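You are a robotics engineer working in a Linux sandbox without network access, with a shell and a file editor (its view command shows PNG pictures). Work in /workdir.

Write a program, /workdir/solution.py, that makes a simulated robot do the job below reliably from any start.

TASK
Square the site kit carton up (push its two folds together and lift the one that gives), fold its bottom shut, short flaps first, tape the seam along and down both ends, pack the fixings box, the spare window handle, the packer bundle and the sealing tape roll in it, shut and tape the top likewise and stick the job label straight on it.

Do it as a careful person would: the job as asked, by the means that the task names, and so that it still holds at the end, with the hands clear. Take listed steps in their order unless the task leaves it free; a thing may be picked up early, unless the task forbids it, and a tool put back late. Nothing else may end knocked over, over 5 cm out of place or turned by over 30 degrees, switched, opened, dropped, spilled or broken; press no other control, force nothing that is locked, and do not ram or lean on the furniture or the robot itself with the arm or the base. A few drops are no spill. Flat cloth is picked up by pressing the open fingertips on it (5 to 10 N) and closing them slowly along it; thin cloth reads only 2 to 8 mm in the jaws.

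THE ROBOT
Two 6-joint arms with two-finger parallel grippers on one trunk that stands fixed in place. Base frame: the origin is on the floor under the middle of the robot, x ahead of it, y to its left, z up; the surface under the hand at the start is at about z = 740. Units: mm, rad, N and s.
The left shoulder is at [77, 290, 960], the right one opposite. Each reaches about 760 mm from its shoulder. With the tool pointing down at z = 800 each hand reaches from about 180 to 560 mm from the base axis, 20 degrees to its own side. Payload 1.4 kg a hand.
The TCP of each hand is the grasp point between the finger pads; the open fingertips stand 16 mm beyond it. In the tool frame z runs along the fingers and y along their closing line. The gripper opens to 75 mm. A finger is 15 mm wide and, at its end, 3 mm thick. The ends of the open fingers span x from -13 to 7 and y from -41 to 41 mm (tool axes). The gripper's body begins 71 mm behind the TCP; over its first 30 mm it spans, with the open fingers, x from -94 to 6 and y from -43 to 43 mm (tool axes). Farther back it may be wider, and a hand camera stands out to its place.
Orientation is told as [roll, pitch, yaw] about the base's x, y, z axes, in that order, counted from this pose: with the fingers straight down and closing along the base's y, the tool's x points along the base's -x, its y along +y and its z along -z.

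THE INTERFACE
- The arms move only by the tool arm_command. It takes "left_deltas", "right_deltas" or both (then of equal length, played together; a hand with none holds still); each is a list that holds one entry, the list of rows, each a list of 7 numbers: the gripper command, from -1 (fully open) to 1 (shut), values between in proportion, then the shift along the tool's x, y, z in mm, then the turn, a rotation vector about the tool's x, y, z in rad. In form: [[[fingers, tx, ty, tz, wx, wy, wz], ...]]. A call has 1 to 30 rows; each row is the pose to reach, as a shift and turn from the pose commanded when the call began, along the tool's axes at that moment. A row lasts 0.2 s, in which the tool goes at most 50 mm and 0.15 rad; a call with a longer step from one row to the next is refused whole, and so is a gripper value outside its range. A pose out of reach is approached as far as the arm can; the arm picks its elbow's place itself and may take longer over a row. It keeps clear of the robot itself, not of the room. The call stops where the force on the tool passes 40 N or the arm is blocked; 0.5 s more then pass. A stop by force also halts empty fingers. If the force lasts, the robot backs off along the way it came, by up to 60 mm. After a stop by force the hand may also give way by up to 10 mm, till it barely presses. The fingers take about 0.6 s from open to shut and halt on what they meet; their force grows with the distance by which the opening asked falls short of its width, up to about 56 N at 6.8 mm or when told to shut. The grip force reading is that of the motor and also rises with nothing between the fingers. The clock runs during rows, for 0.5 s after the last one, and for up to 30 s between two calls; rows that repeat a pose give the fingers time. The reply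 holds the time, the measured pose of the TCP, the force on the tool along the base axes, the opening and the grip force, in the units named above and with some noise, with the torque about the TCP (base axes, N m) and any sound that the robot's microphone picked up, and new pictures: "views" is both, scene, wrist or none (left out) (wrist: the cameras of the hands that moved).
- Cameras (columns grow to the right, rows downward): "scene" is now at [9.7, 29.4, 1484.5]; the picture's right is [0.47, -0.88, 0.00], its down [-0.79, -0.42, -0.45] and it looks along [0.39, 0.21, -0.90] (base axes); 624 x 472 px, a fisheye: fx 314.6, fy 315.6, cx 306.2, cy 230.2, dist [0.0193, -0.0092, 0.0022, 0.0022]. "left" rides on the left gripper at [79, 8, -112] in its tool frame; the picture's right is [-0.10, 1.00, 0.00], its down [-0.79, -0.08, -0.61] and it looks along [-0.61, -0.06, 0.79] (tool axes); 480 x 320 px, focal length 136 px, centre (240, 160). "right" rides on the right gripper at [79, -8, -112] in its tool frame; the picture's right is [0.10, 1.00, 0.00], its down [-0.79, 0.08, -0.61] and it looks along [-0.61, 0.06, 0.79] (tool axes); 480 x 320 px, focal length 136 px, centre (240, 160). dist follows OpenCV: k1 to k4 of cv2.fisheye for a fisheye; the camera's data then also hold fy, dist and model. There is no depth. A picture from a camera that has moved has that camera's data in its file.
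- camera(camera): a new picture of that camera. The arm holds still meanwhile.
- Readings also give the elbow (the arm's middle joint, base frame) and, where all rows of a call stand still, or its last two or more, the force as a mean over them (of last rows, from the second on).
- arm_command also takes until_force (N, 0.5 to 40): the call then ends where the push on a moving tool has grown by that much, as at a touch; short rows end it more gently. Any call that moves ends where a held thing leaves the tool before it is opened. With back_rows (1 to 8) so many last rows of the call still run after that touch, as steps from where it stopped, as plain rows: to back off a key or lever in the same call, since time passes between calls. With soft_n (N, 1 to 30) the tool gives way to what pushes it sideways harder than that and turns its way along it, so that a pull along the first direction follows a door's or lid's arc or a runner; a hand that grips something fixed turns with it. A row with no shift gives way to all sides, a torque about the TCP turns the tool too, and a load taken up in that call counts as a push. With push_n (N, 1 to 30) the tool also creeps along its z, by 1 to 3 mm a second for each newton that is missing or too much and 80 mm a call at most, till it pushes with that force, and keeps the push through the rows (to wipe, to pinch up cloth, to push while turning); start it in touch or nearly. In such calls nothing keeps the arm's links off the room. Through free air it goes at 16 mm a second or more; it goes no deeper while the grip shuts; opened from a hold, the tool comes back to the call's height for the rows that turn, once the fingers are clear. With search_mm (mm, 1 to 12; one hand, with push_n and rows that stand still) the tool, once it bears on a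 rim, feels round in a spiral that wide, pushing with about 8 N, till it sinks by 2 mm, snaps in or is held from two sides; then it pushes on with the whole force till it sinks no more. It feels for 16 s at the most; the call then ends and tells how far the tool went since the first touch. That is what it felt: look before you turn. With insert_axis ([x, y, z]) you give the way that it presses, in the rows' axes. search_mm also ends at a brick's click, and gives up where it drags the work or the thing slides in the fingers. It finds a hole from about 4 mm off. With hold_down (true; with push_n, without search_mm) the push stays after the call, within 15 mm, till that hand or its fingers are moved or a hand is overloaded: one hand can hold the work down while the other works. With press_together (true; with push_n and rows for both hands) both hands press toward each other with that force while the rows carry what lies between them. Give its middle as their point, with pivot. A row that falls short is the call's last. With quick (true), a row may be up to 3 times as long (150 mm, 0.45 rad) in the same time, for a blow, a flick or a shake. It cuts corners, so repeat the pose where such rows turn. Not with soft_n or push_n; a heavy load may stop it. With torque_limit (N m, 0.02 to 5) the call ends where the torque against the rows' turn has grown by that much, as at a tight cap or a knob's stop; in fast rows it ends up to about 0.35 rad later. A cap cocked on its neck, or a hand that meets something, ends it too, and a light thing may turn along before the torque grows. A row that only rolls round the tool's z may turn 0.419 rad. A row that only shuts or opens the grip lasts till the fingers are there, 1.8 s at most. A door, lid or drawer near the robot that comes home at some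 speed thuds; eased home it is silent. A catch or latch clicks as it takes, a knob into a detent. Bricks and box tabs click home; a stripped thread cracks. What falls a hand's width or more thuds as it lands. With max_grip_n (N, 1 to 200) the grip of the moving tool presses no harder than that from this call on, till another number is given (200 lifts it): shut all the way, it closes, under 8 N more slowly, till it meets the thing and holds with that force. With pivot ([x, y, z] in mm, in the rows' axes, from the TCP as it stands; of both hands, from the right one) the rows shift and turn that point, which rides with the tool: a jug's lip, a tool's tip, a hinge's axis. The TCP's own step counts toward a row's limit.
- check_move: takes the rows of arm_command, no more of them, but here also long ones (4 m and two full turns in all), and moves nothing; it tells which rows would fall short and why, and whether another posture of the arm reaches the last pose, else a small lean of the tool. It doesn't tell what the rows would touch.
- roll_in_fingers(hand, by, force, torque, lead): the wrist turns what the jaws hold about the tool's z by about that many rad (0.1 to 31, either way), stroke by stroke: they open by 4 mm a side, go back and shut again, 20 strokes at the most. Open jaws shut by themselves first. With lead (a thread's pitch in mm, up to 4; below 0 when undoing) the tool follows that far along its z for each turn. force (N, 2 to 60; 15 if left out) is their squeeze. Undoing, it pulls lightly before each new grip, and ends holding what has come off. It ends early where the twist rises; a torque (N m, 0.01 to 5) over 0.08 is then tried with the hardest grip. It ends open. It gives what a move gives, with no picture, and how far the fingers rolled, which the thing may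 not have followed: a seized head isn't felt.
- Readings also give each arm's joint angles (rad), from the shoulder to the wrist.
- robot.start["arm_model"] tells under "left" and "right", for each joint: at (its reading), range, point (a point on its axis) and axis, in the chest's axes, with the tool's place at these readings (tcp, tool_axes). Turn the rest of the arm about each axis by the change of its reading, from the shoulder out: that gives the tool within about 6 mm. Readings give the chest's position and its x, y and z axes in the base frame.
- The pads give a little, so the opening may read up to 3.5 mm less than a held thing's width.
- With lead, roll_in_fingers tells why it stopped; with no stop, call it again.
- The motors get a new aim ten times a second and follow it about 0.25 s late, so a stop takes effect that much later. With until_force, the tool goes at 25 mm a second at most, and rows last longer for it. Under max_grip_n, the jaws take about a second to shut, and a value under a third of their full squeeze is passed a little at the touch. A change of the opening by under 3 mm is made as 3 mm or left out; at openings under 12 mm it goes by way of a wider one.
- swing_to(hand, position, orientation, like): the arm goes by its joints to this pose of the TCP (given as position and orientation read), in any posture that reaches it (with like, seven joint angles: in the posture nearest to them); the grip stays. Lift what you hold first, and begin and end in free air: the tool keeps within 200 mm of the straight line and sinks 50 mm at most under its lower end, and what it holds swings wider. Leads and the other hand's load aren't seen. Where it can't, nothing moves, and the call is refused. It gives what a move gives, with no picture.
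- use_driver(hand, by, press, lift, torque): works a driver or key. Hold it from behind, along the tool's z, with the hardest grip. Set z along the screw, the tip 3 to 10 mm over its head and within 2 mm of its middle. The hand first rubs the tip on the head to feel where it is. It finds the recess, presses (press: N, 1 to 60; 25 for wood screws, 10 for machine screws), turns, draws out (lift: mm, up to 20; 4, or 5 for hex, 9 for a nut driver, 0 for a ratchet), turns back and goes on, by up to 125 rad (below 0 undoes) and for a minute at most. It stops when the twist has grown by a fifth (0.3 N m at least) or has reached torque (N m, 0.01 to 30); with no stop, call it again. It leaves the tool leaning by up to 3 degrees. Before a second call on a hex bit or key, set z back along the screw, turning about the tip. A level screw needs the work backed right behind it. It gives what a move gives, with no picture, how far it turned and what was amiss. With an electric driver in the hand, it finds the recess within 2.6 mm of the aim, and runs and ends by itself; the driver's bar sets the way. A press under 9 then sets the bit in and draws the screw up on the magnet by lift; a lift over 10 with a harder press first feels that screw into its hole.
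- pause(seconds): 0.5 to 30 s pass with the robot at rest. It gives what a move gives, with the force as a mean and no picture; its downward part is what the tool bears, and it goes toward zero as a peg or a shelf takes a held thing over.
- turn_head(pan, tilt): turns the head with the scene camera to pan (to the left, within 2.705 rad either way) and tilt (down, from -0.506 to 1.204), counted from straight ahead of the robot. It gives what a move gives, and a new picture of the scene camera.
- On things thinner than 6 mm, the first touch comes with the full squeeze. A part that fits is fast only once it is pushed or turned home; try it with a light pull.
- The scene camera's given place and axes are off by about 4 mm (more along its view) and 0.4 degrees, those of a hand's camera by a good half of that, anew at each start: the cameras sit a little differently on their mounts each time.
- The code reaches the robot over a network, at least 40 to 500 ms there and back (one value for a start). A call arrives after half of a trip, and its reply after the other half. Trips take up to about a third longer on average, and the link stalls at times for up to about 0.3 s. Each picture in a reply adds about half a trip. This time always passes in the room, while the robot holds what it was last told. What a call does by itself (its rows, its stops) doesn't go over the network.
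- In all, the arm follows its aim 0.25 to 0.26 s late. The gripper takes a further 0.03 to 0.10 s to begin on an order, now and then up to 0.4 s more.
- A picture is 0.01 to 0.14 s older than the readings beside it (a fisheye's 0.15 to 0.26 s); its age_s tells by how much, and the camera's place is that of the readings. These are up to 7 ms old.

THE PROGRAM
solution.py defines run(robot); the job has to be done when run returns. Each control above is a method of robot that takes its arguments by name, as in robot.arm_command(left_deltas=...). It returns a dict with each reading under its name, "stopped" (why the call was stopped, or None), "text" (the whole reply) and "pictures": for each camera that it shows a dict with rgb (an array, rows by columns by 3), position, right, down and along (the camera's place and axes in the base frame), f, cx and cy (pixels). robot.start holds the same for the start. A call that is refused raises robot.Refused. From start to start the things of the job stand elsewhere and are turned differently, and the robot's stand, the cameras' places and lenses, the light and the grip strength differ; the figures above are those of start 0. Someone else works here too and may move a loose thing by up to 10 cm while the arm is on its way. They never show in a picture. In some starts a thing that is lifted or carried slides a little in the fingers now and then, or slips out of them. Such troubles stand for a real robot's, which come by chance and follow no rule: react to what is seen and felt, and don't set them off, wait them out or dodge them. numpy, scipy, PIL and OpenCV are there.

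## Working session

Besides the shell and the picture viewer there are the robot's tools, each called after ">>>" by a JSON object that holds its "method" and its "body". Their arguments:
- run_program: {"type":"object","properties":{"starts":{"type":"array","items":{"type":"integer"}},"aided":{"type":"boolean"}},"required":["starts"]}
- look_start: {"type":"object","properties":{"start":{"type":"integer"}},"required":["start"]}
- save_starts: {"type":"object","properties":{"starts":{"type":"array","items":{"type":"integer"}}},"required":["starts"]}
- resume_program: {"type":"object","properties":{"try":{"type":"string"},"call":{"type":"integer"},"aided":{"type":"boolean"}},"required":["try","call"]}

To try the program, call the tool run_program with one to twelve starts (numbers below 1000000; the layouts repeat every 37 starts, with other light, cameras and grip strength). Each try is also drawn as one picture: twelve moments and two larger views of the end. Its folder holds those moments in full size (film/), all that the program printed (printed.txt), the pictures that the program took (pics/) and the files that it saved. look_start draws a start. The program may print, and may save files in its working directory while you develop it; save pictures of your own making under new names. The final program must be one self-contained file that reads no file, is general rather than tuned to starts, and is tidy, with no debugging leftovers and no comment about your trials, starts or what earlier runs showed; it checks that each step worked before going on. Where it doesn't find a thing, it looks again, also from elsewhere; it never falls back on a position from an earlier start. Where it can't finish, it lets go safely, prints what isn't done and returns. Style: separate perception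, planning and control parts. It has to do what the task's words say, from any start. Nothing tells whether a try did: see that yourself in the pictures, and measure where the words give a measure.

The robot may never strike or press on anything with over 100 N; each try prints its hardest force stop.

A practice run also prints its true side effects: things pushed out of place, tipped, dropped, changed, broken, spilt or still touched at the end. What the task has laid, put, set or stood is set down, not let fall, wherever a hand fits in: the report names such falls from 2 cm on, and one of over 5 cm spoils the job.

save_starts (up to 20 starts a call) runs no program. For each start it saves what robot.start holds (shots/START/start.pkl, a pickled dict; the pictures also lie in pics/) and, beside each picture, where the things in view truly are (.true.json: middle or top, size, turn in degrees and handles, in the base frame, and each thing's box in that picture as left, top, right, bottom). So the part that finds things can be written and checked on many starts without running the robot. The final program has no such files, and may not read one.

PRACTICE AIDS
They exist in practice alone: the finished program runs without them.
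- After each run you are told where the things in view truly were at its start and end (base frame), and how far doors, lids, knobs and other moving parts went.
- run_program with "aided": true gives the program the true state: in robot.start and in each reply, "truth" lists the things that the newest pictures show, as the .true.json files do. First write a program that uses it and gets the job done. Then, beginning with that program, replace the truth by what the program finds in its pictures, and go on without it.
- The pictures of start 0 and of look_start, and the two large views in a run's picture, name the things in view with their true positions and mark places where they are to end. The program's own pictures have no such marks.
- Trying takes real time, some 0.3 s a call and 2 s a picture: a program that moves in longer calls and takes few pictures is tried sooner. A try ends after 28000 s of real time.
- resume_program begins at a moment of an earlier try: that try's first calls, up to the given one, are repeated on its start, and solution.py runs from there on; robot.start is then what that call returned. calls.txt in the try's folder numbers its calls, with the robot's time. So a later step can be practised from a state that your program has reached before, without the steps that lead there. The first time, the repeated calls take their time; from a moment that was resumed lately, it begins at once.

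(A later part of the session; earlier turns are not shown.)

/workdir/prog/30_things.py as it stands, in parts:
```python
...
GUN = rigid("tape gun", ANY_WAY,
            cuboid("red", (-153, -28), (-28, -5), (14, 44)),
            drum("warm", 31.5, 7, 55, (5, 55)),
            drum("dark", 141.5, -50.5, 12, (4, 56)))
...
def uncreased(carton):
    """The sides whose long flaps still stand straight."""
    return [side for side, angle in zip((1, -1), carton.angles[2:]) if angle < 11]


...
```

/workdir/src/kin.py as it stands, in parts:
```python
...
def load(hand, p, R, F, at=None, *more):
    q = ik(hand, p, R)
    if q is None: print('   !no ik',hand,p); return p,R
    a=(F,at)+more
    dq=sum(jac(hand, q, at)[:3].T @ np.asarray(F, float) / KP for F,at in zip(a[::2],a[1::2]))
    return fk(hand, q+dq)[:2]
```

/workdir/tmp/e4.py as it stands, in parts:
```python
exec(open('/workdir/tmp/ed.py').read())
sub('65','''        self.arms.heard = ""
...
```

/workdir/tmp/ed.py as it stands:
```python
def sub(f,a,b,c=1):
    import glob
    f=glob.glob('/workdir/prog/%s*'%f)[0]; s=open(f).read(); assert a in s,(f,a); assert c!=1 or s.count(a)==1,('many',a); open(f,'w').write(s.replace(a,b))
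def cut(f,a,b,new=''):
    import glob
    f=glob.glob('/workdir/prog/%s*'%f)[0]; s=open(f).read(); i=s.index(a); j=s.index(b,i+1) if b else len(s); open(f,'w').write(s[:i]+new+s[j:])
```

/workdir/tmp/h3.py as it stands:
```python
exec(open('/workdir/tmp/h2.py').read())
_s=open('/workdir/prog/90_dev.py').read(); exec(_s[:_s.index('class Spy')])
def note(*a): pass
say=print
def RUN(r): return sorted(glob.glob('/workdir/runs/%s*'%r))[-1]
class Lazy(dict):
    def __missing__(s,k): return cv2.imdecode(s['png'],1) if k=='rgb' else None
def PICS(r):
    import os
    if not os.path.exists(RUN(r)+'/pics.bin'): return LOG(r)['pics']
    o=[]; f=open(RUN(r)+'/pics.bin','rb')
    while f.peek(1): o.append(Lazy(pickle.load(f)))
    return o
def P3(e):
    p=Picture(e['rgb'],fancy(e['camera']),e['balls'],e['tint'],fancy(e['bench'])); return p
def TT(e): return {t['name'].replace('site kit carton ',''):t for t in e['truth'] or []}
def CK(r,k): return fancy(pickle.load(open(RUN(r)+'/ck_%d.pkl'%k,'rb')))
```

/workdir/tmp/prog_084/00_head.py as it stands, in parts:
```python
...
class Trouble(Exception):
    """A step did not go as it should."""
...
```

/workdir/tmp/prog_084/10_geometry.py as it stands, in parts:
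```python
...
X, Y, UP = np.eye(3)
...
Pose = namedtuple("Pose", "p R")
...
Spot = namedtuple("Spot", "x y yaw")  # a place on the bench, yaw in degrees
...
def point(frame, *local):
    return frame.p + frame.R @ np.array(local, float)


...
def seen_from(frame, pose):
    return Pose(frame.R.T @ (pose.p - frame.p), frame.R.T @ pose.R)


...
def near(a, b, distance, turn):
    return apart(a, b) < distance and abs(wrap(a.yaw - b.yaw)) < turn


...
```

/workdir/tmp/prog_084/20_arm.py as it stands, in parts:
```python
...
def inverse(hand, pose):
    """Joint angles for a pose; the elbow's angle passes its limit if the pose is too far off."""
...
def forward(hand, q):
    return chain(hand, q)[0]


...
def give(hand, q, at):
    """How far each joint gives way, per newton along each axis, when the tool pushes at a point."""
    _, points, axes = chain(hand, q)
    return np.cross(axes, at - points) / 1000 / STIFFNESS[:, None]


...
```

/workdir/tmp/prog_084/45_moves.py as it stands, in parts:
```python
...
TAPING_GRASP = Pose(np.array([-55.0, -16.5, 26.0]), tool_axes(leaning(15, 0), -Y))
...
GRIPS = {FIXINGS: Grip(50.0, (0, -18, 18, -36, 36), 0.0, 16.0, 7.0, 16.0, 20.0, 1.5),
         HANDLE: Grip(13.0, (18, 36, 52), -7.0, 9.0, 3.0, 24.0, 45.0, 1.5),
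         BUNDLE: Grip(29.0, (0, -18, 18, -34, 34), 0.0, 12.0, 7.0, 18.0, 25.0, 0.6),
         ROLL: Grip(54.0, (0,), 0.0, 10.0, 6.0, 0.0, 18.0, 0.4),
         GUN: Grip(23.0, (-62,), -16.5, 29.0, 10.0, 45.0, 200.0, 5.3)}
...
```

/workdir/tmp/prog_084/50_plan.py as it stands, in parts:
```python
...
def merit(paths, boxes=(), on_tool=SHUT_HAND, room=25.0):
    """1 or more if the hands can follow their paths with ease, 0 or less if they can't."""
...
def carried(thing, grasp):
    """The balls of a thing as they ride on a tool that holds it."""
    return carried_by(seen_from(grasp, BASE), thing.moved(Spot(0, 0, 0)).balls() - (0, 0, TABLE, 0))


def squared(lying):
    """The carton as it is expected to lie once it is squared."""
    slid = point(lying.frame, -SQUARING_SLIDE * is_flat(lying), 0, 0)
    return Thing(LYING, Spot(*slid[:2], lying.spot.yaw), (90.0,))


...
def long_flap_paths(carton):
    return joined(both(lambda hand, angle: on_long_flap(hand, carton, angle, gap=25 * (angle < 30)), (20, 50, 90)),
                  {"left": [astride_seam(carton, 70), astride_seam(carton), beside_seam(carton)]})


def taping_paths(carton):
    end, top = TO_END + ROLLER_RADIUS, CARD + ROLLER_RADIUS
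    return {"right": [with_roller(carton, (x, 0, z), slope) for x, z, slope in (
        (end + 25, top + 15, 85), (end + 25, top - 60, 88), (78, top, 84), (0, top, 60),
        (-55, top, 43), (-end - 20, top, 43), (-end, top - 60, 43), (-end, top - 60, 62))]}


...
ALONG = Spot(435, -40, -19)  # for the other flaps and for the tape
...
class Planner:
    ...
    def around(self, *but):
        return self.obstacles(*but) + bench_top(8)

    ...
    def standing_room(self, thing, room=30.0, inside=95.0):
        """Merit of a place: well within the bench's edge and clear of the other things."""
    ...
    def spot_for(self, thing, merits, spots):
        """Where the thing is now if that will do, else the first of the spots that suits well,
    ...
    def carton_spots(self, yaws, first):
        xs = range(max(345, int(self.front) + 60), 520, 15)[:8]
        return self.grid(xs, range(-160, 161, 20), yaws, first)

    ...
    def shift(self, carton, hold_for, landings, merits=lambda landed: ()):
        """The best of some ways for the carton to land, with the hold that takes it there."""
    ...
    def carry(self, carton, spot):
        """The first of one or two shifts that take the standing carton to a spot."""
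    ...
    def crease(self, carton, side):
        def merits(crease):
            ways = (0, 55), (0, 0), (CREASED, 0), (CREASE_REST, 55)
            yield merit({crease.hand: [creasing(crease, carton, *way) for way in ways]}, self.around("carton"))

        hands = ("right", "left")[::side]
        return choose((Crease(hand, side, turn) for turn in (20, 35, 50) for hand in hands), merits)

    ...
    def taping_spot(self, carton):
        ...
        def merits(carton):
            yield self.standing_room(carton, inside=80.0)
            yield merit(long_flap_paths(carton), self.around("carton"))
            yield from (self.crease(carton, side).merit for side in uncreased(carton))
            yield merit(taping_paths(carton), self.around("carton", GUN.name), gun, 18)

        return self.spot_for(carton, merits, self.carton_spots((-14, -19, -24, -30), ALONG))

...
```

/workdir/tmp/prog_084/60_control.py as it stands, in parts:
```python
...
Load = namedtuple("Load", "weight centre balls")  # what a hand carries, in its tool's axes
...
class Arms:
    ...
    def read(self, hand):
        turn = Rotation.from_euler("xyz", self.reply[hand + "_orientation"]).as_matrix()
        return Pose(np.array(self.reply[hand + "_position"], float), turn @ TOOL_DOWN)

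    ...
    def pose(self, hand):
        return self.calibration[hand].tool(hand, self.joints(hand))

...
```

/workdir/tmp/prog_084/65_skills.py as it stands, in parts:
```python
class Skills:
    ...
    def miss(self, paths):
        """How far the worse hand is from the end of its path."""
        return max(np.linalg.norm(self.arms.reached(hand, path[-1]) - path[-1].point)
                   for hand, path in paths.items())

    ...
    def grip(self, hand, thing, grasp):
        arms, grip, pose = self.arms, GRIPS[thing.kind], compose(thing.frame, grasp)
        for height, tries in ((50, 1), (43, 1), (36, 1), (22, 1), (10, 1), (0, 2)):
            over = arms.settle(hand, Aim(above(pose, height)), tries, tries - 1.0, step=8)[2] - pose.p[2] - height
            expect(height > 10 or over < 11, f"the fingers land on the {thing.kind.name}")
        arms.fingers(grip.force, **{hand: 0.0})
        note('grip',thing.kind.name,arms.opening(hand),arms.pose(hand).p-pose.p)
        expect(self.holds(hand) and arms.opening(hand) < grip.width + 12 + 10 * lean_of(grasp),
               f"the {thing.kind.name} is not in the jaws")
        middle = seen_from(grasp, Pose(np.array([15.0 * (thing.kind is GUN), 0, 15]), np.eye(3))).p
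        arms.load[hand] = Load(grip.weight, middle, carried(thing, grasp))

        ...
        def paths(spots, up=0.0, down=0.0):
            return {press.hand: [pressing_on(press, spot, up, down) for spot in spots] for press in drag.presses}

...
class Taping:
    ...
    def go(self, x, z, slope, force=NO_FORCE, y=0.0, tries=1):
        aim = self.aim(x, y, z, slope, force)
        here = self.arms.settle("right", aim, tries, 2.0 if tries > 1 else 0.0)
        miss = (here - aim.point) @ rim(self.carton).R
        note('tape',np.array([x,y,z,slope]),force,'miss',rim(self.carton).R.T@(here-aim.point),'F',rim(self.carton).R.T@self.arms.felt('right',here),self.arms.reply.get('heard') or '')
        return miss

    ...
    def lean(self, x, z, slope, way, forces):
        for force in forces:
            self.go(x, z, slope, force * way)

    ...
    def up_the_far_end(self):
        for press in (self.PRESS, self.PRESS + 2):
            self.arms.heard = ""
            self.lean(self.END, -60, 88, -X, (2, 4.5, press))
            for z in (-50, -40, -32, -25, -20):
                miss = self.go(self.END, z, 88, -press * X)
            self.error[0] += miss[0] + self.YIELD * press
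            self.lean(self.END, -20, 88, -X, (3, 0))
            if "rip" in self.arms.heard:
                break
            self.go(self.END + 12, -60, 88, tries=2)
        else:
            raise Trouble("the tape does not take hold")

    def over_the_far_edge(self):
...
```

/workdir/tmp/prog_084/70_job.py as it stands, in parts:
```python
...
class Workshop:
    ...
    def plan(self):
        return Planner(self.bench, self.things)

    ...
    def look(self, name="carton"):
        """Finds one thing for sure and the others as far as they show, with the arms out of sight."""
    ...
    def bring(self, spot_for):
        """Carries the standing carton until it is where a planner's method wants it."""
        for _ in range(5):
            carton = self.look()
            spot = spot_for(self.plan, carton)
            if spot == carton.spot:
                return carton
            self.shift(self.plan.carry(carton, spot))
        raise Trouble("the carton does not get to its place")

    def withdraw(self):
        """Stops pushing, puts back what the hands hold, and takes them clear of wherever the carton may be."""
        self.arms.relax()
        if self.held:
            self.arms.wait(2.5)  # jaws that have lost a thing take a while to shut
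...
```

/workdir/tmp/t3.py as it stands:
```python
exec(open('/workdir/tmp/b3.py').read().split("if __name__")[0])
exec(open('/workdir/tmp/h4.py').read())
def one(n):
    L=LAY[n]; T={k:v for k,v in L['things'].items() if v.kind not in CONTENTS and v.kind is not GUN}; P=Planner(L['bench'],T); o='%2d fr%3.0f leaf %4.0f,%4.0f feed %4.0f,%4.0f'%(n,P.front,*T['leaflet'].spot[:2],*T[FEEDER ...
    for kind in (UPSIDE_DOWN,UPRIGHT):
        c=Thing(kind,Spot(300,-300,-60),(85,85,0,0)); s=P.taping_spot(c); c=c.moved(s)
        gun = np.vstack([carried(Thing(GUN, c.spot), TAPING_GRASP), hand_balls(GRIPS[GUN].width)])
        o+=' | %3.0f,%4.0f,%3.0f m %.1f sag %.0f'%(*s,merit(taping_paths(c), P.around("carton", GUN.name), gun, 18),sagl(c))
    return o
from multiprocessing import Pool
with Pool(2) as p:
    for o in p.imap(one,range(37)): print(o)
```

```bash
cd /workdir; python3 - <<'E'
exec(open('/workdir/tmp/ed.py').read())
sub('50','''def squared(lying):''','''def balance_point(kind, grasp):
    """Where a thing's weight acts, in the axes of a tool that holds it."""
    return seen_from(grasp, Pose(np.array([15.0 * (kind is GUN), 0, 15]), np.eye(3))).p


def sag_under_gun(pose):
    q = inverse("right", pose)
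    bend = give("right", q, point(pose, *balance_point(GUN, TAPING_GRASP))) @ (GRIPS[GUN].weight * UP)
    return np.linalg.norm(forward("right", q + bend).p - pose.p)


def squared(lying):''')
sub('50','''            yield self.standing_room(carton, inside=80.0)
            yield merit(long_flap_paths(carton), self.around("carton"))
            yield from (self.crease(carton, side).merit for side in uncreased(carton))
            yield merit(taping_paths(carton), self.around("carton", GUN.name), gun, 18)

        return self.spot_for(carton, merits, self.carton_spots((-14, -19, -24, -30), ALONG))''','''            paths = taping_paths(carton)
            yield self.standing_room(carton, inside=80.0)
            yield (66 - sag_under_gun(paths["right"][0].pose)) / 14  # more would overtax the arm
            yield merit(long_flap_paths(carton), self.around("carton"))
            yield merit(paths, self.around("carton", GUN.name), gun, 18)
            yield from (self.crease(carton, side).merit for side in uncreased(carton))

        return self.spot_for(carton, merits, self.carton_spots((-7, -14, -19, -24, -30), ALONG))''')
sub('60','''        middle = seen_from(grasp, Pose(np.array([15.0 * (thing.kind is GUN), 0, 15]), np.eye(3))).p
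        arms.load[hand] = Load(grip.weight, middle, carried(thing, grasp))''','''        arms.load[hand] = Load(grip.weight, balance_point(thing.kind, grasp), carried(thing, grasp))''') if 'middle = seen_from(grasp' in open('prog/60_control.py').read() else sub('65','''        middle = seen_from(grasp, Pose(np.array([15.0 * (thing.kind is GUN), 0, 15]), np.eye(3))).p
        arms.load[hand] = Load(grip.weight, middle, carried(thing, grasp))''','''        arms.load[hand] = Load(grip.weight, balance_point(thing.kind, grasp), carried(thing, grasp))''')
sub('65','''            self.lean(self.END, -20, 88, -X, (3, 0))
            if "rip" in self.arms.heard:
                break
            self.go(self.END + 12, -60, 88, tries=2)
        else:
            raise Trouble("the tape does not take hold")
''','''            self.go(self.END, -20, 88, -3 * X)
            if "rip" in self.arms.heard:
                return
            self.go(self.END, -20, 88)
            self.go(self.END + 12, -60, 88, tries=2)
        raise Trouble("the tape does not take hold")
''')
sub('70','''        """Carries the standing carton until it is where a planner's method wants it."""
        for _ in range(5):
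            carton = self.look()
            spot = spot_for(self.plan, carton)
            if spot == carton.spot:
                return carton
            self.shift(self.plan.carry(carton, spot))
''','''        """Carries the standing carton until it is where a planner's method wants it.
        After a near miss it aims off by as much."""
        aimed = None
        for _ in range(5):
            carton = self.look()
            spot = spot_for(self.plan, carton)
            if spot == carton.spot:
                return carton
            if aimed and near(carton.spot, aimed, 20, 7) and near(carton.spot, spot, 20, 7):
                spot = Spot(*np.add(spot, aimed) - carton.spot)
            self.shift(self.plan.carry(carton, spot))
            aimed = self.things["carton"].spot
''')
E
OMP_NUM_THREADS=1 python3 tmp/t3.py > tmp/t3_new2.out; diff tmp/t3_new.out tmp/t3_new2.out | grep '>' ; grep -n "rip" runs/084_start4{19,36,38}/notes.txt | cut -c1-150 | head -24
```

```text
>  1 fr207 leaf  733,-158 feed  602, 171 | 420, -40,-19 m 1.5 sag 44 | 405,   0, -7 m 0.9 sag 44
>  8 fr265 leaf  824,-376 feed  553, -69 | 360,-160,-19 m 0.5 sag 32 | 420, 100,-24 m 0.6 sag 59
> 12 fr265 leaf  861,-272 feed  617, -18 | 390,-100,-14 m 1.0 sag 36 | 420, 100,-14 m 1.0 sag 56
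> 27 fr258 leaf  827,-354 feed  610, -20 | 390,-100,-14 m 1.0 sag 36 | 420, 100,-14 m 0.8 sag 56
> 29 fr268 leaf  847,-117 feed  601, -63 | 375,-120,-14 m 1.3 sag 34 | 420,  80,-14 m 1.0 sag 54
runs/084_start419/notes.txt:14:#40 grip fixings box 49.50 [-1.   0.8 -3.9]
runs/084_start419/notes.txt:19:#64 grip packer bundle 28.20 [-1.   0.  -1.7]
runs/084_start419/notes.txt:24:#89 grip sealing tape roll 52.90 [ 0.3 -0.1 -1. ]
runs/084_start419/notes.txt:29:#116 grip window handle 15.50 [ 0.9  0.1 -2.5]
runs/084_start419/notes.txt:34:#139 grip window handle 15.50 [-1.3  0.4 -1.9]
runs/084_start419/notes.txt:187:#352 grip tape gun 21.80 [ 0.9 -0.3 -2.1]
runs/084_start419/notes.txt:195:#376 grip tape gun 21.80 [ 0.9  0.5 -1.4]
runs/084_start419/notes.txt:211:#427 tape [125.5   0.  -60.   88. ] [-4.5 -0.  -0. ] miss [-3.5  0.8  5.3] F [-4.3  0.4 -2.3] rip
runs/084_start419/notes.txt:214:#430 tape [125.5   0.  -40.   88. ] [-7. -0. -0.] miss [-8.7 -1.2 -5.5] F [-6.9  0.  -1.6] rip
runs/084_start419/notes.txt:216:#433 tape [125.5   0.  -25.   88. ] [-7. -0. -0.] miss [-8.5 -1.5 -0.8] F [-6.9  0.2 -1.5] rip
runs/084_start419/notes.txt:223:#441 tape [103.5   0.    0.   85. ] [-0.2  0.  -4. ] miss [-2.   0.5 -0.9] F [-0.1  0.  -5.4] rip
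runs/084_start419/notes.txt:232:#452 tape [55.5  0.   0.  77.1] [-0. -0. -7.] miss [-2.2 -2.2 -3.9] F [-0.4 -0.  -6.7] rip
runs/084_start419/notes.txt:233:#453 tape [30.5  0.   0.  69.4] [-0. -0. -7.] miss [-7.4 -2.2 -5.4] F [-0.   0.3 -7.2] rip, rip
runs/084_start419/notes.txt:234:#454 tape [ 5.5  0.   0.  61.7] [-0. -0. -7.] miss [-8.1 -1.9 -6.4] F [ 0.6  0.9 -7.7] rip, rip
runs/084_start419/notes.txt:235:#455 tape [-19.5   0.    0.   53.9] [-0. -0. -7.] miss [-0.9 -1.7 -6.6] F [ 0.5  0.8 -7.5] rip
runs/084_start419/notes.txt:236:#456 tape [-44.5   0.    0.   46.2] [-0. -0. -7.] miss [-2.3  1.5 -5.9] F [ 0.2  0.1 -6.4] rip
runs/084_start419/notes.txt:237:#458 tape [-69.5   0.    0.   43. ] [-0. -0. -7.] miss [-1.7  1.2 -5.2] F [ 1.4  1.2 -7.8] rip
runs/084_start419/notes.txt:239:#460 tape [-92.5   0.    0.   43. ] [-0. -0. -7.] miss [ 0.7  1.  -5.2] F [-1.1 -1.4 -5.3] rip
runs/084_start419/notes.txt:248:#479 tape [-125.5    0.   -21.    43. ] [5. 0. 0.] miss [ 7.4 -7.6 -0.3] F [ 6.2  1.4 -2.8] rip
runs/084_start419/notes.txt:251:#483 tape [-125.5    0.   -40.    43. ] [7. 0. 0.] miss [14.   0.1  3.2] F [ 9.9  4.1 -5.1] rip
runs/084_start419/notes.txt:253:#485 tape [-125.5    0.   -60.    43. ] [7. 0. 0.] miss [13.8  2.1  2. ] F [ 8.8  2.7 -4.1] rip
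runs/084_start419/notes.txt:343:#569 grip fixings box 49.50 [-0.4 -0.4 -2.1]
runs/084_start419/notes.txt:353:#596 grip window handle 15.50 [-0.7 -0.7 -2.7]
runs/084_start419/notes.txt:363:#621 grip packer bundle 28.10 [-1.2 -0.4 -1.5]
```

```bash
cd /workdir; cat prog/40_camera.py
```

```text
# --------------------------------------------------------------------------------------
# Perception
# --------------------------------------------------------------------------------------

class Camera:
    """A pinhole or fisheye camera at a place in the base frame."""

    def __init__(self, pose, focal, centre, distortion=None):
        self.pose, self.focal, self.centre = pose, np.array(focal, float), np.array(centre, float)
        self.distortion = distortion

    @classmethod
    def of(cls, picture):
        axes = np.array([picture["right"], picture["down"], picture["along"]], float).T
        u, _, v = np.linalg.svd(axes)
        return cls(Pose(np.array(picture["position"], float), u @ v),
                   (picture["f"], picture.get("fy", picture["f"])), (picture["cx"], picture["cy"]),
                   tuple(picture["dist"]) if picture.get("model") == "fisheye" else None)

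    def at(self, pose):
        return Camera(pose, self.focal, self.centre, self.distortion)

    def project(self, points):
        local = (points - self.pose.p) @ self.pose.R
        if not self.distortion:
            return local[..., :2] / np.maximum(local[..., 2:], 1e-3) * self.focal + self.centre
        r = np.maximum(np.linalg.norm(local[..., :2], axis=-1, keepdims=True), 1e-9)
        angle = np.arctan2(r, local[..., 2:])
        bent = angle * np.polyval([*self.distortion[::-1], 1.0], angle ** 2)
        return local[..., :2] * bent / r * self.focal + self.centre


def ramp(value, low, high):
    return (value - low) / (high - low)


def least(*values):
    return functools.reduce(np.minimum, values)


def sample(image, pixels):
    flat = np.clip(pixels, -1e4, 1e4).astype(np.float32).reshape(-1, pixels.shape[-2], 2)
    values = cv2.remap(image, flat, None, cv2.INTER_LINEAR, borderMode=cv2.BORDER_REPLICATE)
    return values.reshape(pixels.shape[:-1] + image.shape[2:])


def level_grid(xs, ys, z):
    x, y = np.meshgrid(xs, ys, indexing="ij")
    return np.stack([x, y, np.full(x.shape, z)], axis=-1)


class Picture:
    """A picture, its camera, the balls that stand for the arms, and how well each pixel
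    matches each of the colours that things have, judged against the bench's own green."""

    def __init__(self, rgb, camera, arms, tint, bench):
        self.rgb = cv2.GaussianBlur(np.asarray(rgb, np.float32), (0, 0), 0.6)
        self.camera, self.arms, self.bench = camera, arms, bench
        self.tint = self.bench_tint(tint)
        r, g, b = np.moveaxis(self.rgb / self.tint, 2, 0)
        self.light = (r + g + b) / 3
        dim = np.clip(self.light, 0.25, 1.0)
        warm, purple = (r - b) / (0.4 + 0.6 * dim), (r + b - 2 * g) / dim
        self.colours = {  # 0 or less where it is not that colour, 1 or more where it surely is
            "warm": ramp(warm, 0.05, 0.19),
            "red": ramp((r - g) / (0.4 + 0.6 * dim), 0.25, 0.5),
            "green": least(ramp(-purple * dim, 0.05, 0.22), ramp(g - r, -0.02, 0.03)),
            "dark": least(ramp(6 * purple - self.light - 2 * warm, -0.68, -0.33),
                          ramp(warm, 0.25, 0.15), ramp(self.light, 1.15, 1.02)),
            "white": least(ramp(self.light, 0.92, 1.12), ramp(purple, 0.005, 0.055),
                           ramp(warm - purple, 0.15, 0.08)),
            "bench": least(ramp(np.abs(warm), 0.15, 0.06), ramp(np.abs(purple), 0.11, 0.04),
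                           ramp(self.light, 0.3, 0.45))}

    def bench_tint(self, otherwise):
        """The commonest greenish colour where the bench is."""
        points = level_grid(np.arange(300, 760, 8), np.arange(-760, 400, 8), TABLE).reshape(-1, 3)
        points = points[self.shows(points)]
        if len(points) > 100:
            seen = sample(self.rgb, self.camera.project(points)) + 1
            hue = np.log(seen[:, [0, 2]] / seen[:, 1:2])
            likely = (hue[:, 0] < 0.04) & (hue.sum(1) < -0.02) & (hue[:, 0] > -0.3) & (seen[:, 1] > 60)
            if likely.sum() > 100:
                seen, hue = seen[likely], hue[likely]
                tried = hue[::len(hue) // 100]
                common = tried[(cdist(tried, hue) < 0.025).sum(1).argmax()]
                return np.median(seen[np.linalg.norm(hue - common, axis=1) < 0.04], axis=0)
        return np.median(self.rgb, axis=(0, 1)) + 1 if otherwise is None else otherwise

    def shows(self, points):
        """Which points are in the picture and not behind an arm."""
        pixels = self.camera.project(points)
        inside = np.all((pixels > 3) & (pixels < np.array(self.rgb.shape[1::-1]) - 4), axis=-1)
        rays, centres = points - self.camera.pose.p, self.arms[:, :3] - self.camera.pose.p
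        far = np.linalg.norm(rays, axis=-1, keepdims=True)
        along = np.clip((rays / far) @ centres.T, 0, far)
        squared = (centres ** 2).sum(1) - along * (2 * (rays / far) @ centres.T - along)
        return inside & np.all(squared > (self.arms[:, 3] + 6) ** 2, axis=-1)

    def against_bench(self, points):
        """Which points have the bench behind them. Its rim and the floor have the things' colours."""
        if self.bench is None:
            return np.ones(len(points), bool)
        eye = self.camera.pose.p
        behind = eye + (points - eye) * (eye[2] - TABLE) / np.maximum(eye[2] - points[:, 2:], 1.0)
        return overhang(self.bench, behind) < -8


class Outline:
    """Points along the outline of some solids as a picture shows them, each between two corners."""

    def __init__(self, picture, solids, others=()):
        eye = picture.camera.pose.p
        points = np.vstack([solid.points for solid in solids])
        towards = -UP if eye[2] > points[:, 2].max() + 40 else unit(points.mean(0) - eye)
        axes = tool_axes(towards, np.array([0.6, 0.7, 0.4]))

        def flat(places):
            local = (places - eye) @ axes
            return (local[:, :2] / np.maximum(local[:, 2:], 1.0)).astype(np.float32)

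        shapes = list(solids) + [s for s in others if np.all((s.points - eye) @ towards > 10)]
        hulls = [cv2.convexHull(flat(s.points), returnPoints=False)[:, 0] for s in shapes]
        firsts = np.cumsum([0] + [len(solid.points) for solid in solids])
        rows = []
        for k, (solid, hull) in enumerate(zip(solids, hulls)):
            for i, j in zip(hull + firsts[k], np.roll(hull, -1) + firsts[k]):
                seen = np.linalg.norm(cross(unit(points[i] - eye), unit(points[j] - eye)))
                count = int(seen * picture.camera.focal[0] / 2.5 + 0.7)
                rows += [(k, i, j, (n + 0.5) / count) for n in range(count)]
        rows = np.array(rows).reshape(-1, 4)
        self.solid, self.start, self.end = rows[:, :3].T.astype(int)
        self.share = rows[:, 3:]
        places = self.places(solids)
        keep = picture.shows(places)
        pixel, on_edge = 1 / picture.camera.focal[0], flat(places)
        normals = outward(flat(points[self.end]) - flat(points[self.start]))
        far = [np.linalg.norm(s.points.mean(0) - eye) for s in shapes]
        for k, (shape, hull) in enumerate(zip(shapes, hulls)):
            alike = np.array([s.colour == shape.colour or (s.colour != "white" if k < len(solids) else
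                                                         s.colour == "bench" or far[k] < far[n])
                              for n, s in enumerate(solids)])
            polygon = flat(shape.points)[hull]
            hidden = (within(polygon, on_edge, -pixel if k < len(solids) else 2 * pixel)
                      | within(polygon, on_edge + 2 * pixel * normals, pixel / 2))
            keep &= ~(alike[self.solid] & (self.solid != k) & hidden)
        self.solid, self.start, self.end, self.share = (
            part[keep] for part in (self.solid, self.start, self.end, self.share))

    def places(self, solids, further=0.0):
        points = np.vstack([solid.points for solid in solids])
        return points[self.start] + (points[self.end] - points[self.start]) * (self.share + further)


def outward(edges):
    return edges[:, ::-1] * (1, -1) / np.maximum(np.linalg.norm(edges, axis=1)[:, None], 1e-9)


def within(polygon, points, margin):
    normals = outward(np.roll(polygon, -1, axis=0) - polygon)
    return np.all(points @ normals.T - (polygon * normals).sum(1) < margin, axis=1)


def find_edges(picture, outline, solids, camera, reach):
    """For each point of an outline: the outward normal, the pixel along it where the solid's
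    colour ends, and whether it clearly does."""
    pixels = camera.project(outline.places(solids))
    normals = outward(camera.project(outline.places(solids, 0.01)) - pixels)
    steps = np.arange(-reach - 4, reach + 4.1, 0.5)
    lines = pixels[:, None] + normals[:, None] * steps[:, None]
    match = np.zeros(lines.shape[:2], np.float32)
    for k in set(outline.solid):
        mine = outline.solid == k
        match[mine] = sample(picture.colours[solids[k].colour], lines[mine])
    kernel = np.array([[1, 1, 1, 1, 1, 0.5, 0, -0.5, -1, -1, -1, -1, -1]], np.float32) / 5.5
    fall = cv2.filter2D(np.clip(match, 0, 1), -1, kernel)
    best = (fall - 0.35 * (steps / (reach + 2)) ** 2)[:, 8:-8].argmax(axis=1) + 8
    change = np.gradient(sample(picture.rgb, lines), axis=1)
    change = (change ** 2).sum(axis=2) + 8 * ((change - change.mean(2, keepdims=True)) ** 2).sum(axis=2)
    steep, offset = change * np.maximum(-np.gradient(match, axis=1), 0) + 1e-9, steps[best]
    for _ in range(2):
        weights = steep * (np.abs(steps - offset[:, None]) < 2.1)
        offset = weights @ steps / weights.sum(1)
    return normals, pixels + normals * offset[:, None], fall[np.arange(len(best)), best] > 0.35


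Fit = namedtuple("Fit", "values support points")


def fit_outlines(views, guess, spread, reaches):
    """Adjusts values, which are known to about `spread`, until outlines lie on their edges.

    Each view is a picture, a function from the values to its camera and the solids, and the
    other solids about. The support is the share of outline points that end up on an edge,
    of those where an edge can be expected to show.
    """
    guess, spread = np.array(guess, float), np.array(spread, float)
    values = guess.copy()
    for reach in reaches:
        slopes, misses, clear, counts = [], [], [], []
        for picture, scene, others in views:
            camera, solids = scene(values)
            picture.camera = camera
            outline = Outline(picture, solids, others)
            if not len(outline.solid):
                continue
            normals, edges, found = find_edges(picture, outline, solids, camera, reach)
            counts.append(picture.against_bench(outline.places(solids)))
            offsets = []
            for change in (0, *np.diag(spread / 100)):
                camera, solids = scene(values + change)
                offsets.append(((camera.project(outline.places(solids)) - edges) * normals).sum(1))
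            slopes.append((np.array(offsets[1:]) - offsets[0]).T * 100)
            misses.append(offsets[0])
            clear.append(found)
        if not misses:
            return Fit(guess, 0.0, 0)
        slopes, misses, clear = np.vstack(slopes), np.hstack(misses), np.hstack(clear)
        step = np.zeros(len(values))
        for scale in np.geomspace(reach, max(reach / 5, 0.8), 5):
            weights = clear / (1 + ((misses + slopes @ step) / scale) ** 2) ** 2 / (4 + scale ** 2)
            step = np.linalg.solve((slopes.T * weights) @ slopes + np.eye(len(step)),
                                   (guess - values) / spread - (slopes.T * weights) @ misses)
        values, misses = values + step * spread, misses + slopes @ step
    met = clear & (np.abs(misses) < 1.6)
    count = np.sum(met | np.hstack(counts))
    return Fit(values, met.sum() / max(count, 0.65 * len(met)), count)


def solids_of(things):
    return [solid for thing in things for solid in thing.solids()]


def refine(pictures, thing, others, shift=12.0, turn=8.0):
    """The thing where the pictures show it, from a fair guess, and how well it fits there."""
    def changed(values):
        return Thing(thing.kind, Spot(*values[:3]), tuple(values[3:]))

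    def scene(camera):
        return lambda values: (camera, changed(values).solids())

    fold = 2.5 if thing.kind is not LYING else 0.1 if thing.angles[0] < 5 else 8.0
    fit = fit_outlines([(p, scene(p.camera), solids_of(others)) for p in pictures],
                       [*thing.spot, *thing.angles],
                       [shift, shift, 1e-3 if thing.kind.yaws == ROUND else turn] + [fold] * len(thing.angles),
                       (9, 6, 4, 3, 3) if pictures[0].camera.distortion else (15, 9, 6, 4, 3))
    return changed(fit.values), fit


CELL = 4.0


def cast(solids, eye, z, origin, size):
    """Masks, by colour, of the shadows that solids throw from the eye onto a level grid."""
    masks = {}
    for colour, points in solids:
        shadow = eye[:2] + (points[:, :2] - eye[:2]) * (z - eye[2]) / (points[:, 2:] - eye[2])
        hull = cv2.convexHull(np.round((shadow - origin)[:, ::-1] * 16 / CELL).astype(np.int32))
        for mask in masks.values():
            cv2.fillConvexPoly(mask, hull, 0.0, shift=4)
        cv2.fillConvexPoly(masks.setdefault(colour, np.zeros(size, np.float32)), hull, 1.0, shift=4)
    return masks


def search(picture, thing, others, radius, yaws):
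    """The likeliest place of a thing within a radius: its colours, with the bench around them."""
    eye = picture.camera.pose.p
    points = np.vstack([solid.points for solid in thing.solids()])
    z, here = points[:, 2].mean(), np.array(thing.spot[:2])
    half = int((1.25 * np.linalg.norm(points[:, :2] - here, axis=1).max() + 30) / CELL)
    steps = np.arange(-half - int(radius / CELL), half + int(radius / CELL) + 1) * CELL
    grid = level_grid(here[0] + steps, here[1] + steps, z)
    taken = sum(cast(solids_of(others), eye, z, grid[0, 0, :2], grid.shape[:2]).values(),
                np.zeros(grid.shape[:2], np.float32))
    known = picture.shows(grid) & (cv2.dilate(taken, np.ones((3, 3))) == 0)
    pixels = picture.camera.project(grid)

    def seen(colour, otherwise):
        match = np.clip(sample(picture.colours[colour], pixels), 0, 1)
        return np.where(known, match, otherwise).astype(np.float32)

    inside = {colour: seen(colour, 0.25) for colour, _ in thing.solids()}
    around = seen("bench", 0.6)
    off_bench = overhang(picture.bench, grid[half:-half, half:-half]) > 0
    best = (-1.0, None)
    for yaw in yaws:
        turned = thing.moved(thing.spot._replace(yaw=yaw))
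        masks = cast(turned.solids(), eye, z, here - half * CELL, (2 * half + 1,) * 2)
        whole = sum(masks.values())
        ring = cv2.dilate(whole, np.ones((7, 7))) - cv2.dilate(whole, np.ones((3, 3)))
        score = cv2.matchTemplate(around, ring / ring.sum(), cv2.TM_CCORR)
        for colour, mask in masks.items():
            score += 1.5 * cv2.matchTemplate(inside[colour], mask / whole.sum(), cv2.TM_CCORR)
        score[off_bench] = 0
        cell = np.array(np.unravel_index(score.argmax(), score.shape))
        if score.max() > best[0]:
            best = score.max(), Spot(*(here + (cell - int(radius / CELL)) * CELL), yaw)
    return thing.moved(best[1]), best[0] / 2.5


def fit_bench(picture):
    """The bench by its front and left rim; its known size also sets the head camera right."""
    grid = level_grid(np.arange(100, 1100, CELL), np.arange(-900, 760, CELL), TABLE)
    green = sample(picture.colours["bench"], picture.camera.project(grid)) > 0.5
    _, regions = cv2.connectedComponents(cv2.morphologyEx(green.astype(np.uint8), cv2.MORPH_OPEN,
                                                          np.ones((4, 4))), connectivity=4)
    ahead = regions[np.abs(grid[..., 1]) < 250]
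    top = grid[regions == np.bincount(ahead[ahead > 0], minlength=2).argmax()]
    front, left = np.percentile(top[:, 0], 1) - 5, np.percentile(top[:, 1], 99) + 8
    camera = picture.camera

    def scene(values):
        eye = Pose(camera.pose.p + values[3] * UP, rotation([*values[4:], 0]) @ camera.pose.R)
        return camera.at(eye), Thing(BENCH, Spot(*values[:3])).solids()

    guess = [front + BENCH_DEPTH / 2, left - BENCH_WIDTH / 2, 0, 0, 0, 0]
    fit = fit_outlines([(picture, scene, [])], guess, [20, 20, 3, 7, 0.008, 0.008], (12, 8, 5, 3, 3))
    picture.camera = scene(fit.values)[0]
    return Thing(BENCH, Spot(*fit.values[:3])), fit


def fit_hand(hand, sightings, things):
    """A hand's calibration from its pictures of known things.

    A sighting is a picture, the joint readings and the camera's pose on the tool.
    """
    def scene(camera, q, on_tool, solids):
        def seen(values):
            calibration = Calibration.of(values)
            eye = compose(compose(calibration.tool(hand, q), on_tool), calibration.mount)
            return camera.at(eye), solids
        return seen

    views = [(picture, scene(picture.camera, q, on_tool, thing.solids()),
              solids_of(other for other in things if other is not thing and other.kind is not BENCH))
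             for picture, q, on_tool in sightings for thing in things if thing.kind is not LEAFLET]
    fit = fit_outlines(views, np.zeros(15), Calibration.SPREAD, (22, 16, 10, 6, 4, 3))
    return Calibration.of(fit.values), fit


def slots_favour(picture, flat):
    """How much darker the flat carton is where its slots should be than where they would be
    if it lay the other way round."""
    def darkest(x):
        places = np.array([[point(flat.frame, x + dx, side * y, 8) for dx in range(-12, 13, 2)]
                           for side in (-1, 1) for y in range(55, 116, 4)])
        light = sample(picture.light, picture.camera.project(places))[picture.shows(places).all(1)]
        return np.mean(np.median(light, axis=1) - light.min(axis=1)) if len(light) else 0.0

    return darkest(WIDTH - LENGTH / 2) - darkest(LENGTH / 2)


def turned_round(lying):
    """The lying carton with its ends swapped. If it is flat, its other half lies underneath."""
    return lying.moved(Spot(*point(lying.frame, WIDTH * is_flat(lying), 0, 0)[:2], wrap(lying.spot.yaw + 180)))


def fits(fit):
    return fit.points >= 12 and fit.support >= 0.5


def has_moved(picture, thing, others):
    """Whether the picture suits some other place clearly better. Arms may hide much of the thing."""
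    found, fit = refine([picture], thing, others)
    note('confirm',thing.kind.name,np.array(found.spot)-thing.spot,np.array(found.angles),fit.support,fit.points)
    if fit.support > 0.65 and fit.points > 25:
        return not near(found.spot, thing.spot, 11, 7)
    here, elsewhere = (search(picture, thing, others, radius, thing.spot.yaw + np.arange(-turn, turn + 1, 8))[1]
                       for radius, turn in ((8, 0), (110, 32)))
    note('scores',here,elsewhere)
    return elsewhere > here + 0.07


def cover(picture, thing):
    """How much more of the area within a thing's outline has its colours than has not."""
    steps, z = np.arange(-100, 100) * CELL, TABLE + 100
    grid = level_grid(thing.spot.x + steps, thing.spot.y + steps, z)
    masks = cast(thing.solids(), picture.camera.pose.p, z, grid[0, 0, :2], grid.shape[:2])
    known, pixels = picture.shows(grid), picture.camera.project(grid)
    return sum(np.sum(mask * known * (2 * np.clip(sample(picture.colours[colour], pixels), 0, 1) - 1))
               for colour, mask in masks.items())


def lid_evidence(picture, thing):
    """For or against a shape of the carton: only a shut face on top has no dark part."""
    if thing.kind not in (ON_END, UPRIGHT, UPSIDE_DOWN):
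        return 0
    walls, shut = thing.boxes()[0], min(thing.angles, default=90) > 80
    shares = level_grid(np.linspace(-0.85, 0.85, 15), np.linspace(-0.8, 0.8, 11), 1.0).reshape(-1, 3)
    red = sample(picture.rgb, picture.camera.project(walls.centre + shares * walls.half @ walls.axes.T))[:, 0]
    even = np.percentile(red, 8) > 0.82 * np.median(red)
    return int(shut) if even == shut else -1


def find(picture, guesses, others, radius, any_way=False):
    """The guess that the picture bears out best, moved by up to a radius, and its support."""
    found = [Choice(0.0, None)]
    for thing in guesses:
        yaws = thing.kind.yaws if any_way else thing.spot.yaw + np.arange(-40, 41, 8)
        score = 1.0
        for reach in (radius, 40) if radius > 200 else (radius,) if radius else ():
            thing, score = search(picture, thing, others, reach, yaws)
        thing, fit = refine([picture], thing, others)
        if fit.support < 0.85:
            thing, fit = max([(thing, fit), *(refine([picture], guess, others) for guess in skewed(thing))],
                             key=lambda fitted: fitted[1].support)
        note('find',thing.kind.name,radius,np.array(thing.spot),np.array(thing.angles),score,fit.support,fit.points,lid_evidence(picture,thing))
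        if fits(fit) and score > 0.45:
            found.append(Choice(fit.support + 0.12 * lid_evidence(picture, thing), thing))
    enough = max(choice.merit for choice in found) - 0.15
    return max((choice for choice in found if choice.merit >= enough),
               key=lambda choice: cover(picture, choice.option) if choice.option else 0)


def tape_share(picture, carton):
    """The share of the seam, and of the strip down the near end, that has the tape's deeper orange."""
    def share(places):
        rows = np.array([[point(rim(carton), x, y, z) for y in (-10, 10, -48, 48)] for x, z in places])
        rgb = sample(picture.rgb / picture.tint, picture.camera.project(rows))
        paleness = rgb[..., 2] / (rgb[..., 0] + 1e-3)
        return np.mean(paleness[:, :2].max(1) < 0.92 * paleness[:, 2:].mean(1))

    return share((x, CARD) for x in range(-100, 101, 10)), share((-TO_END, z) for z in range(-26, -13, 3))


def find_label(picture, frame):
    """Where a label lies that should lie in a level frame, and how well it fits there."""
    height = frame.p[2] - TABLE
    kind = rigid("label", EITHER_END, cuboid("white", (-LABEL_LENGTH / 2, LABEL_LENGTH / 2),
                                             (-LABEL_WIDTH / 2, LABEL_WIDTH / 2), (height, height + 0.5)))
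    return refine([picture], Thing(kind, spot_of(frame)), [], 15.0, 12.0)
```

```bash
cd /workdir
cat tmp/v.py; python3 tmp/v.py 084_start411 777,781 2 4 230,60,430,220; cp tmp/m.png tmp/m1.png; python3 - <<'E'
exec(open('/workdir/tmp/h3.py').read())
print([(e['n'],e['cam'][0]) for e in PICS('082_start357')][-14:])
E
```

```text
exec(open('/workdir/tmp/h3.py').read())
# v.py RUN sel [cols scale crop]
r=sys.argv[1]; P=PICS(r); sel=eval('P[%s]'%sys.argv[2]) if ':' in sys.argv[2] else [e for e in P if str(e['n']) in sys.argv[2].split(',')]
cols=int(sys.argv[3]) if len(sys.argv)>3 else 4; S=float(sys.argv[4]) if len(sys.argv)>4 else 1.2
x0,y0,x1,y1=map(int,(sys.argv[5] if len(sys.argv)>5 else '170,90,450,330').split(','))
ims=[]
for e in sel:
    T=TT(e); c=T.get('site kit carton')
    print(e['n'],e['cam'][0],c and (c['centre'],c['yaw'],c.get('tilt')),' '.join('%s=%s'%(''.join(w[0] for w in k.split()),t['now']) for k,t in T.items() if 'now' in t))
    im=e['rgb'][y0:y1,x0:x1] if e['cam']=='scene' else cv2.resize(e['rgb'],(x1-x0,(x1-x0)*2//3),interpolation=cv2.INTER_AREA)
    ims.append(text(cv2.resize(np.ascontiguousarray(im),None,fx=S,fy=S,interpolation=cv2.INTER_CUBIC),str(e['n'])))
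save(ims,cols)
777 s None 
781 s None 
[(294, 's'), (297, 'r'), (311, 's'), (314, 's'), (342, 's'), (352, 's'), (354, 's'), (356, 's'), (359, 's'), (361, 's'), (363, 's'), (366, 's'), (368, 's'), (370, 's')]
```

View /workdir/tmp/m1.png

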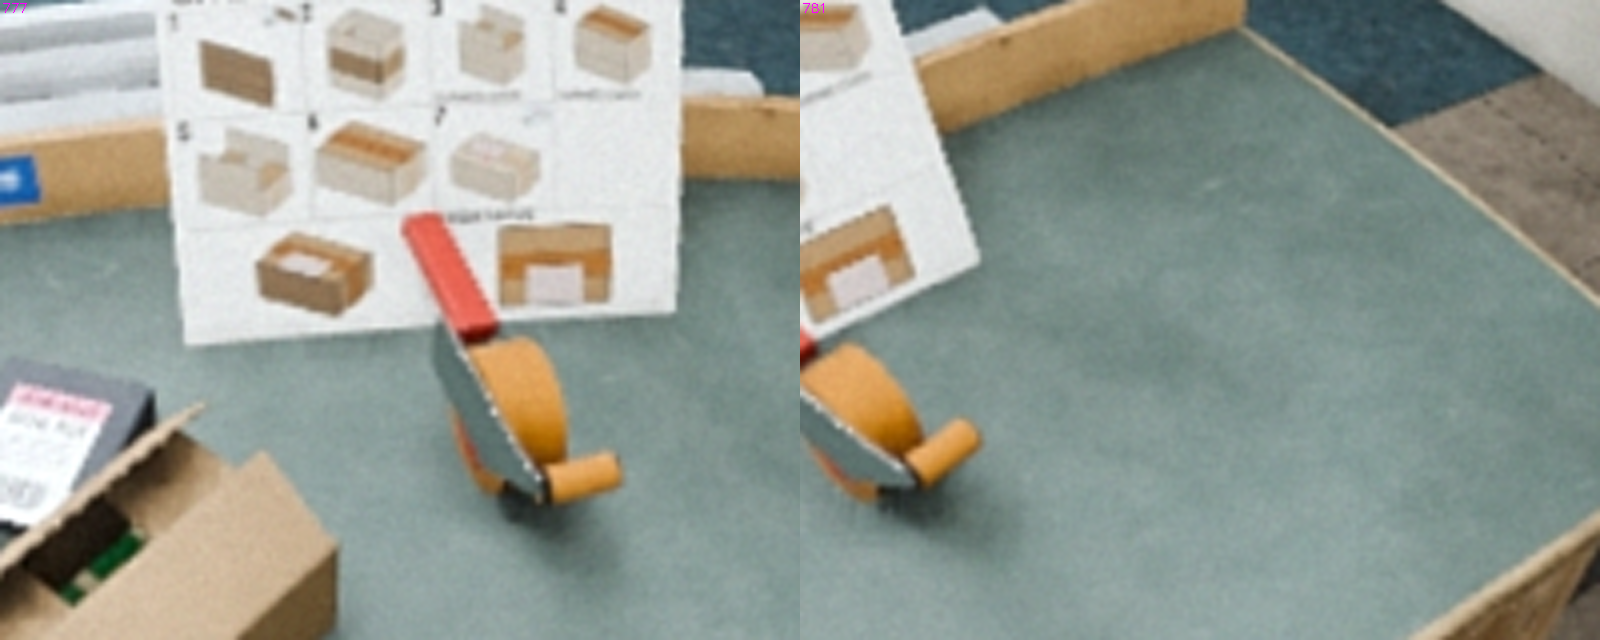

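```bash
cd /workdir; python3 tmp/v.py 082_start357 352,356 2 4 200,70,400,230; cat tmp/slips.py; python3 tmp/slips.py 077 2>/dev/null | grep -i "right" | cut -c1-170 | tail -40
```

```text
352 s None 
356 s None 
exec(open('/workdir/tmp/h3.py').read())
import os
for d in sorted(glob.glob('runs/0[78]*')):
    if int(d[5:8])<int(sys.argv[1]) or not os.path.exists(d+'/log.pkl'): continue
    L=pickle.load(open(d+'/log.pkl','rb')); C=[c for c in L['calls'] if c['name']!='camera']
    F=[c['reply']['right_gripper_force'] for c in C if 19<c['reply']['right_opening']<24 and c['reply']['right_gripper_force']>5]
    grips=sum(' grip tape' in n for n in L['notes']); og=sum(' grip ' in n for n in L['notes'])-grips
    S=[]
    for k,c in enumerate(C):
        s=c['reply'].get('stopped') or ''
        if 'left the tool' in s:
            h='left' if 'left hand' in s else 'right'
            S.append('#%d %s %s z%d op%.1f %s'%(c['n'],h[0],[x.split(':')[0] for x in c['stack'][2:4]],c['reply'][h+'_position'][2],C[k-1]['reply'][h+'_opening'],c['reply'].get('heard') or ''))
    print(d[5:],'F %.0f'%(np.median(F) if F else 0),'gun',grips,'other',og,*S)
```

View /workdir/tmp/m.png

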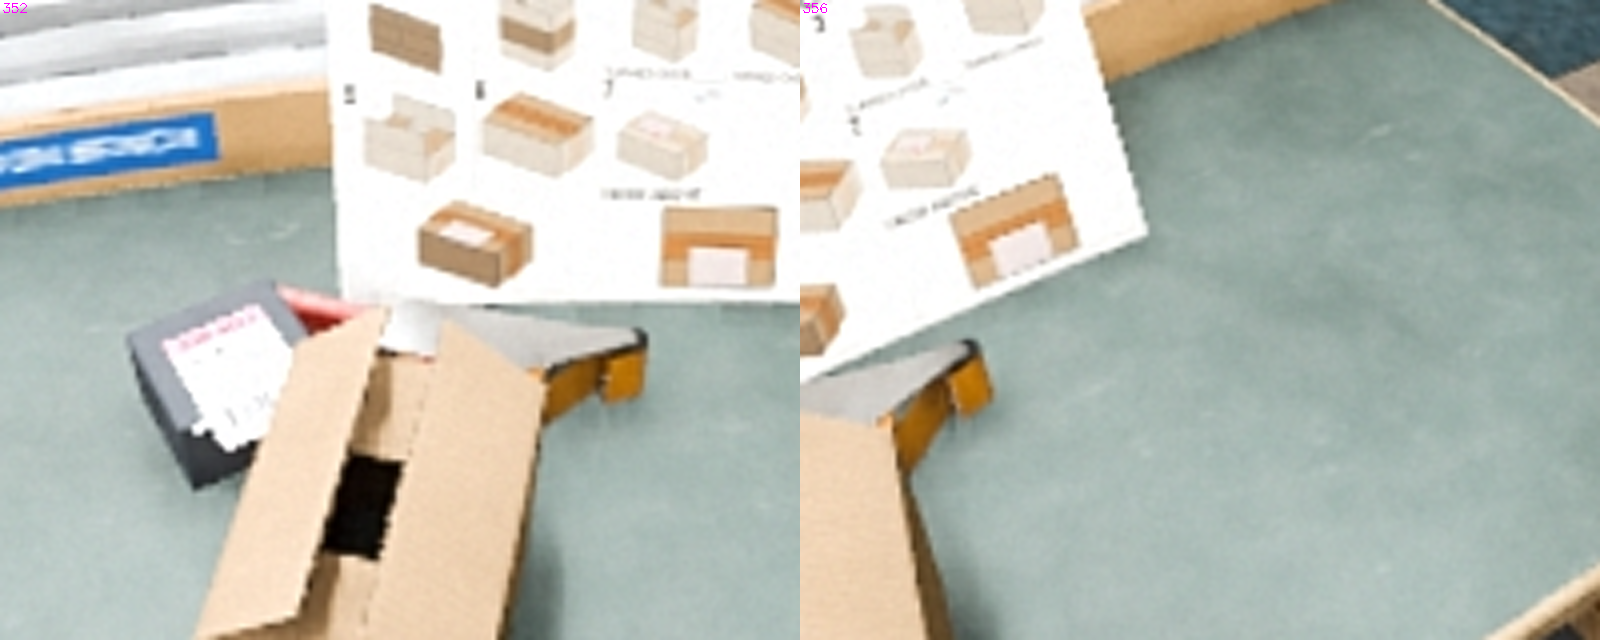

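```bash
cd /workdir; python3 tmp/slips.py 77 | grep "#" | sed "s/\['//g; s/'\]//g; s/', '/\//g" | cut -c1-260
```

```text
077_start185 F 56 gun 7 other 8 #475 l travel/pack z943 op49.3 thud
077_start196 F 55 gun 4 other 4 #338 r travel/run_the_gun_over z1161 op21.8 thud #385 r settle/lower z828 op21.8 
080_start255 F 55 gun 4 other 6 #65 l lift/pick z803 op28.2 
081_start302 F 55 gun 6 other 7 #331 r lift/pick z836 op21.8  #902 r travel/put z883 op21.8 
081_start310 F 52 gun 4 other 3 #282 r travel/put z819 op21.8  #311 r travel/find_carton z892 op21.8  #354 r travel/find_carton z1089 op21.8 thud #377 r travel/put z821 op21.8 
081_start318 F 52 gun 4 other 10 #581 l travel/pack z858 op49.7 
081_start325 F 52 gun 4 other 8 #920 r travel/put z1127 op22.0 thud
081_start327 F 52 gun 3 other 8 #349 r lift/pick z824 op21.8 
082_start351 F 51 gun 3 other 10 #69 l travel/put z808 op15.5  #327 r lift/pick z824 op21.8  #641 l lift/pick z808 op52.4 
082_start352 F 60 gun 2 other 8 #428 r travel/put z959 op21.7 thud #550 l lift/pick z816 op28.3 
082_start354 F 58 gun 5 other 4 #763 r settle/go z1119 op21.9 thud
082_start357 F 58 gun 2 other 3 #343 r settle/go z1094 op21.8 thud
083_start382 F 59 gun 6 other 10 #416 r travel/find_carton z1145 op21.8 thud
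083_start395 F 52 gun 4 other 9 #64 l lift/pick z777 op16.3 
083_start397 F 54 gun 4 other 9 #93 l travel/put z802 op28.3 
083_start402 F 52 gun 4 other 9 #112 l lift/pick z810 op51.8 
084_start411 F 58 gun 5 other 6 #397 r travel/put z909 op21.8  #768 r settle/go z1059 op21.8 thud
084_start412 F 59 gun 2 other 11 #540 l travel/pack z903 op49.3 
084_start415 F 59 gun 8 other 9 #723 l lift/pick z806 op15.4 
084_start428 F 58 gun 5 other 9 #284 r lift/pick z828 op21.8 
```

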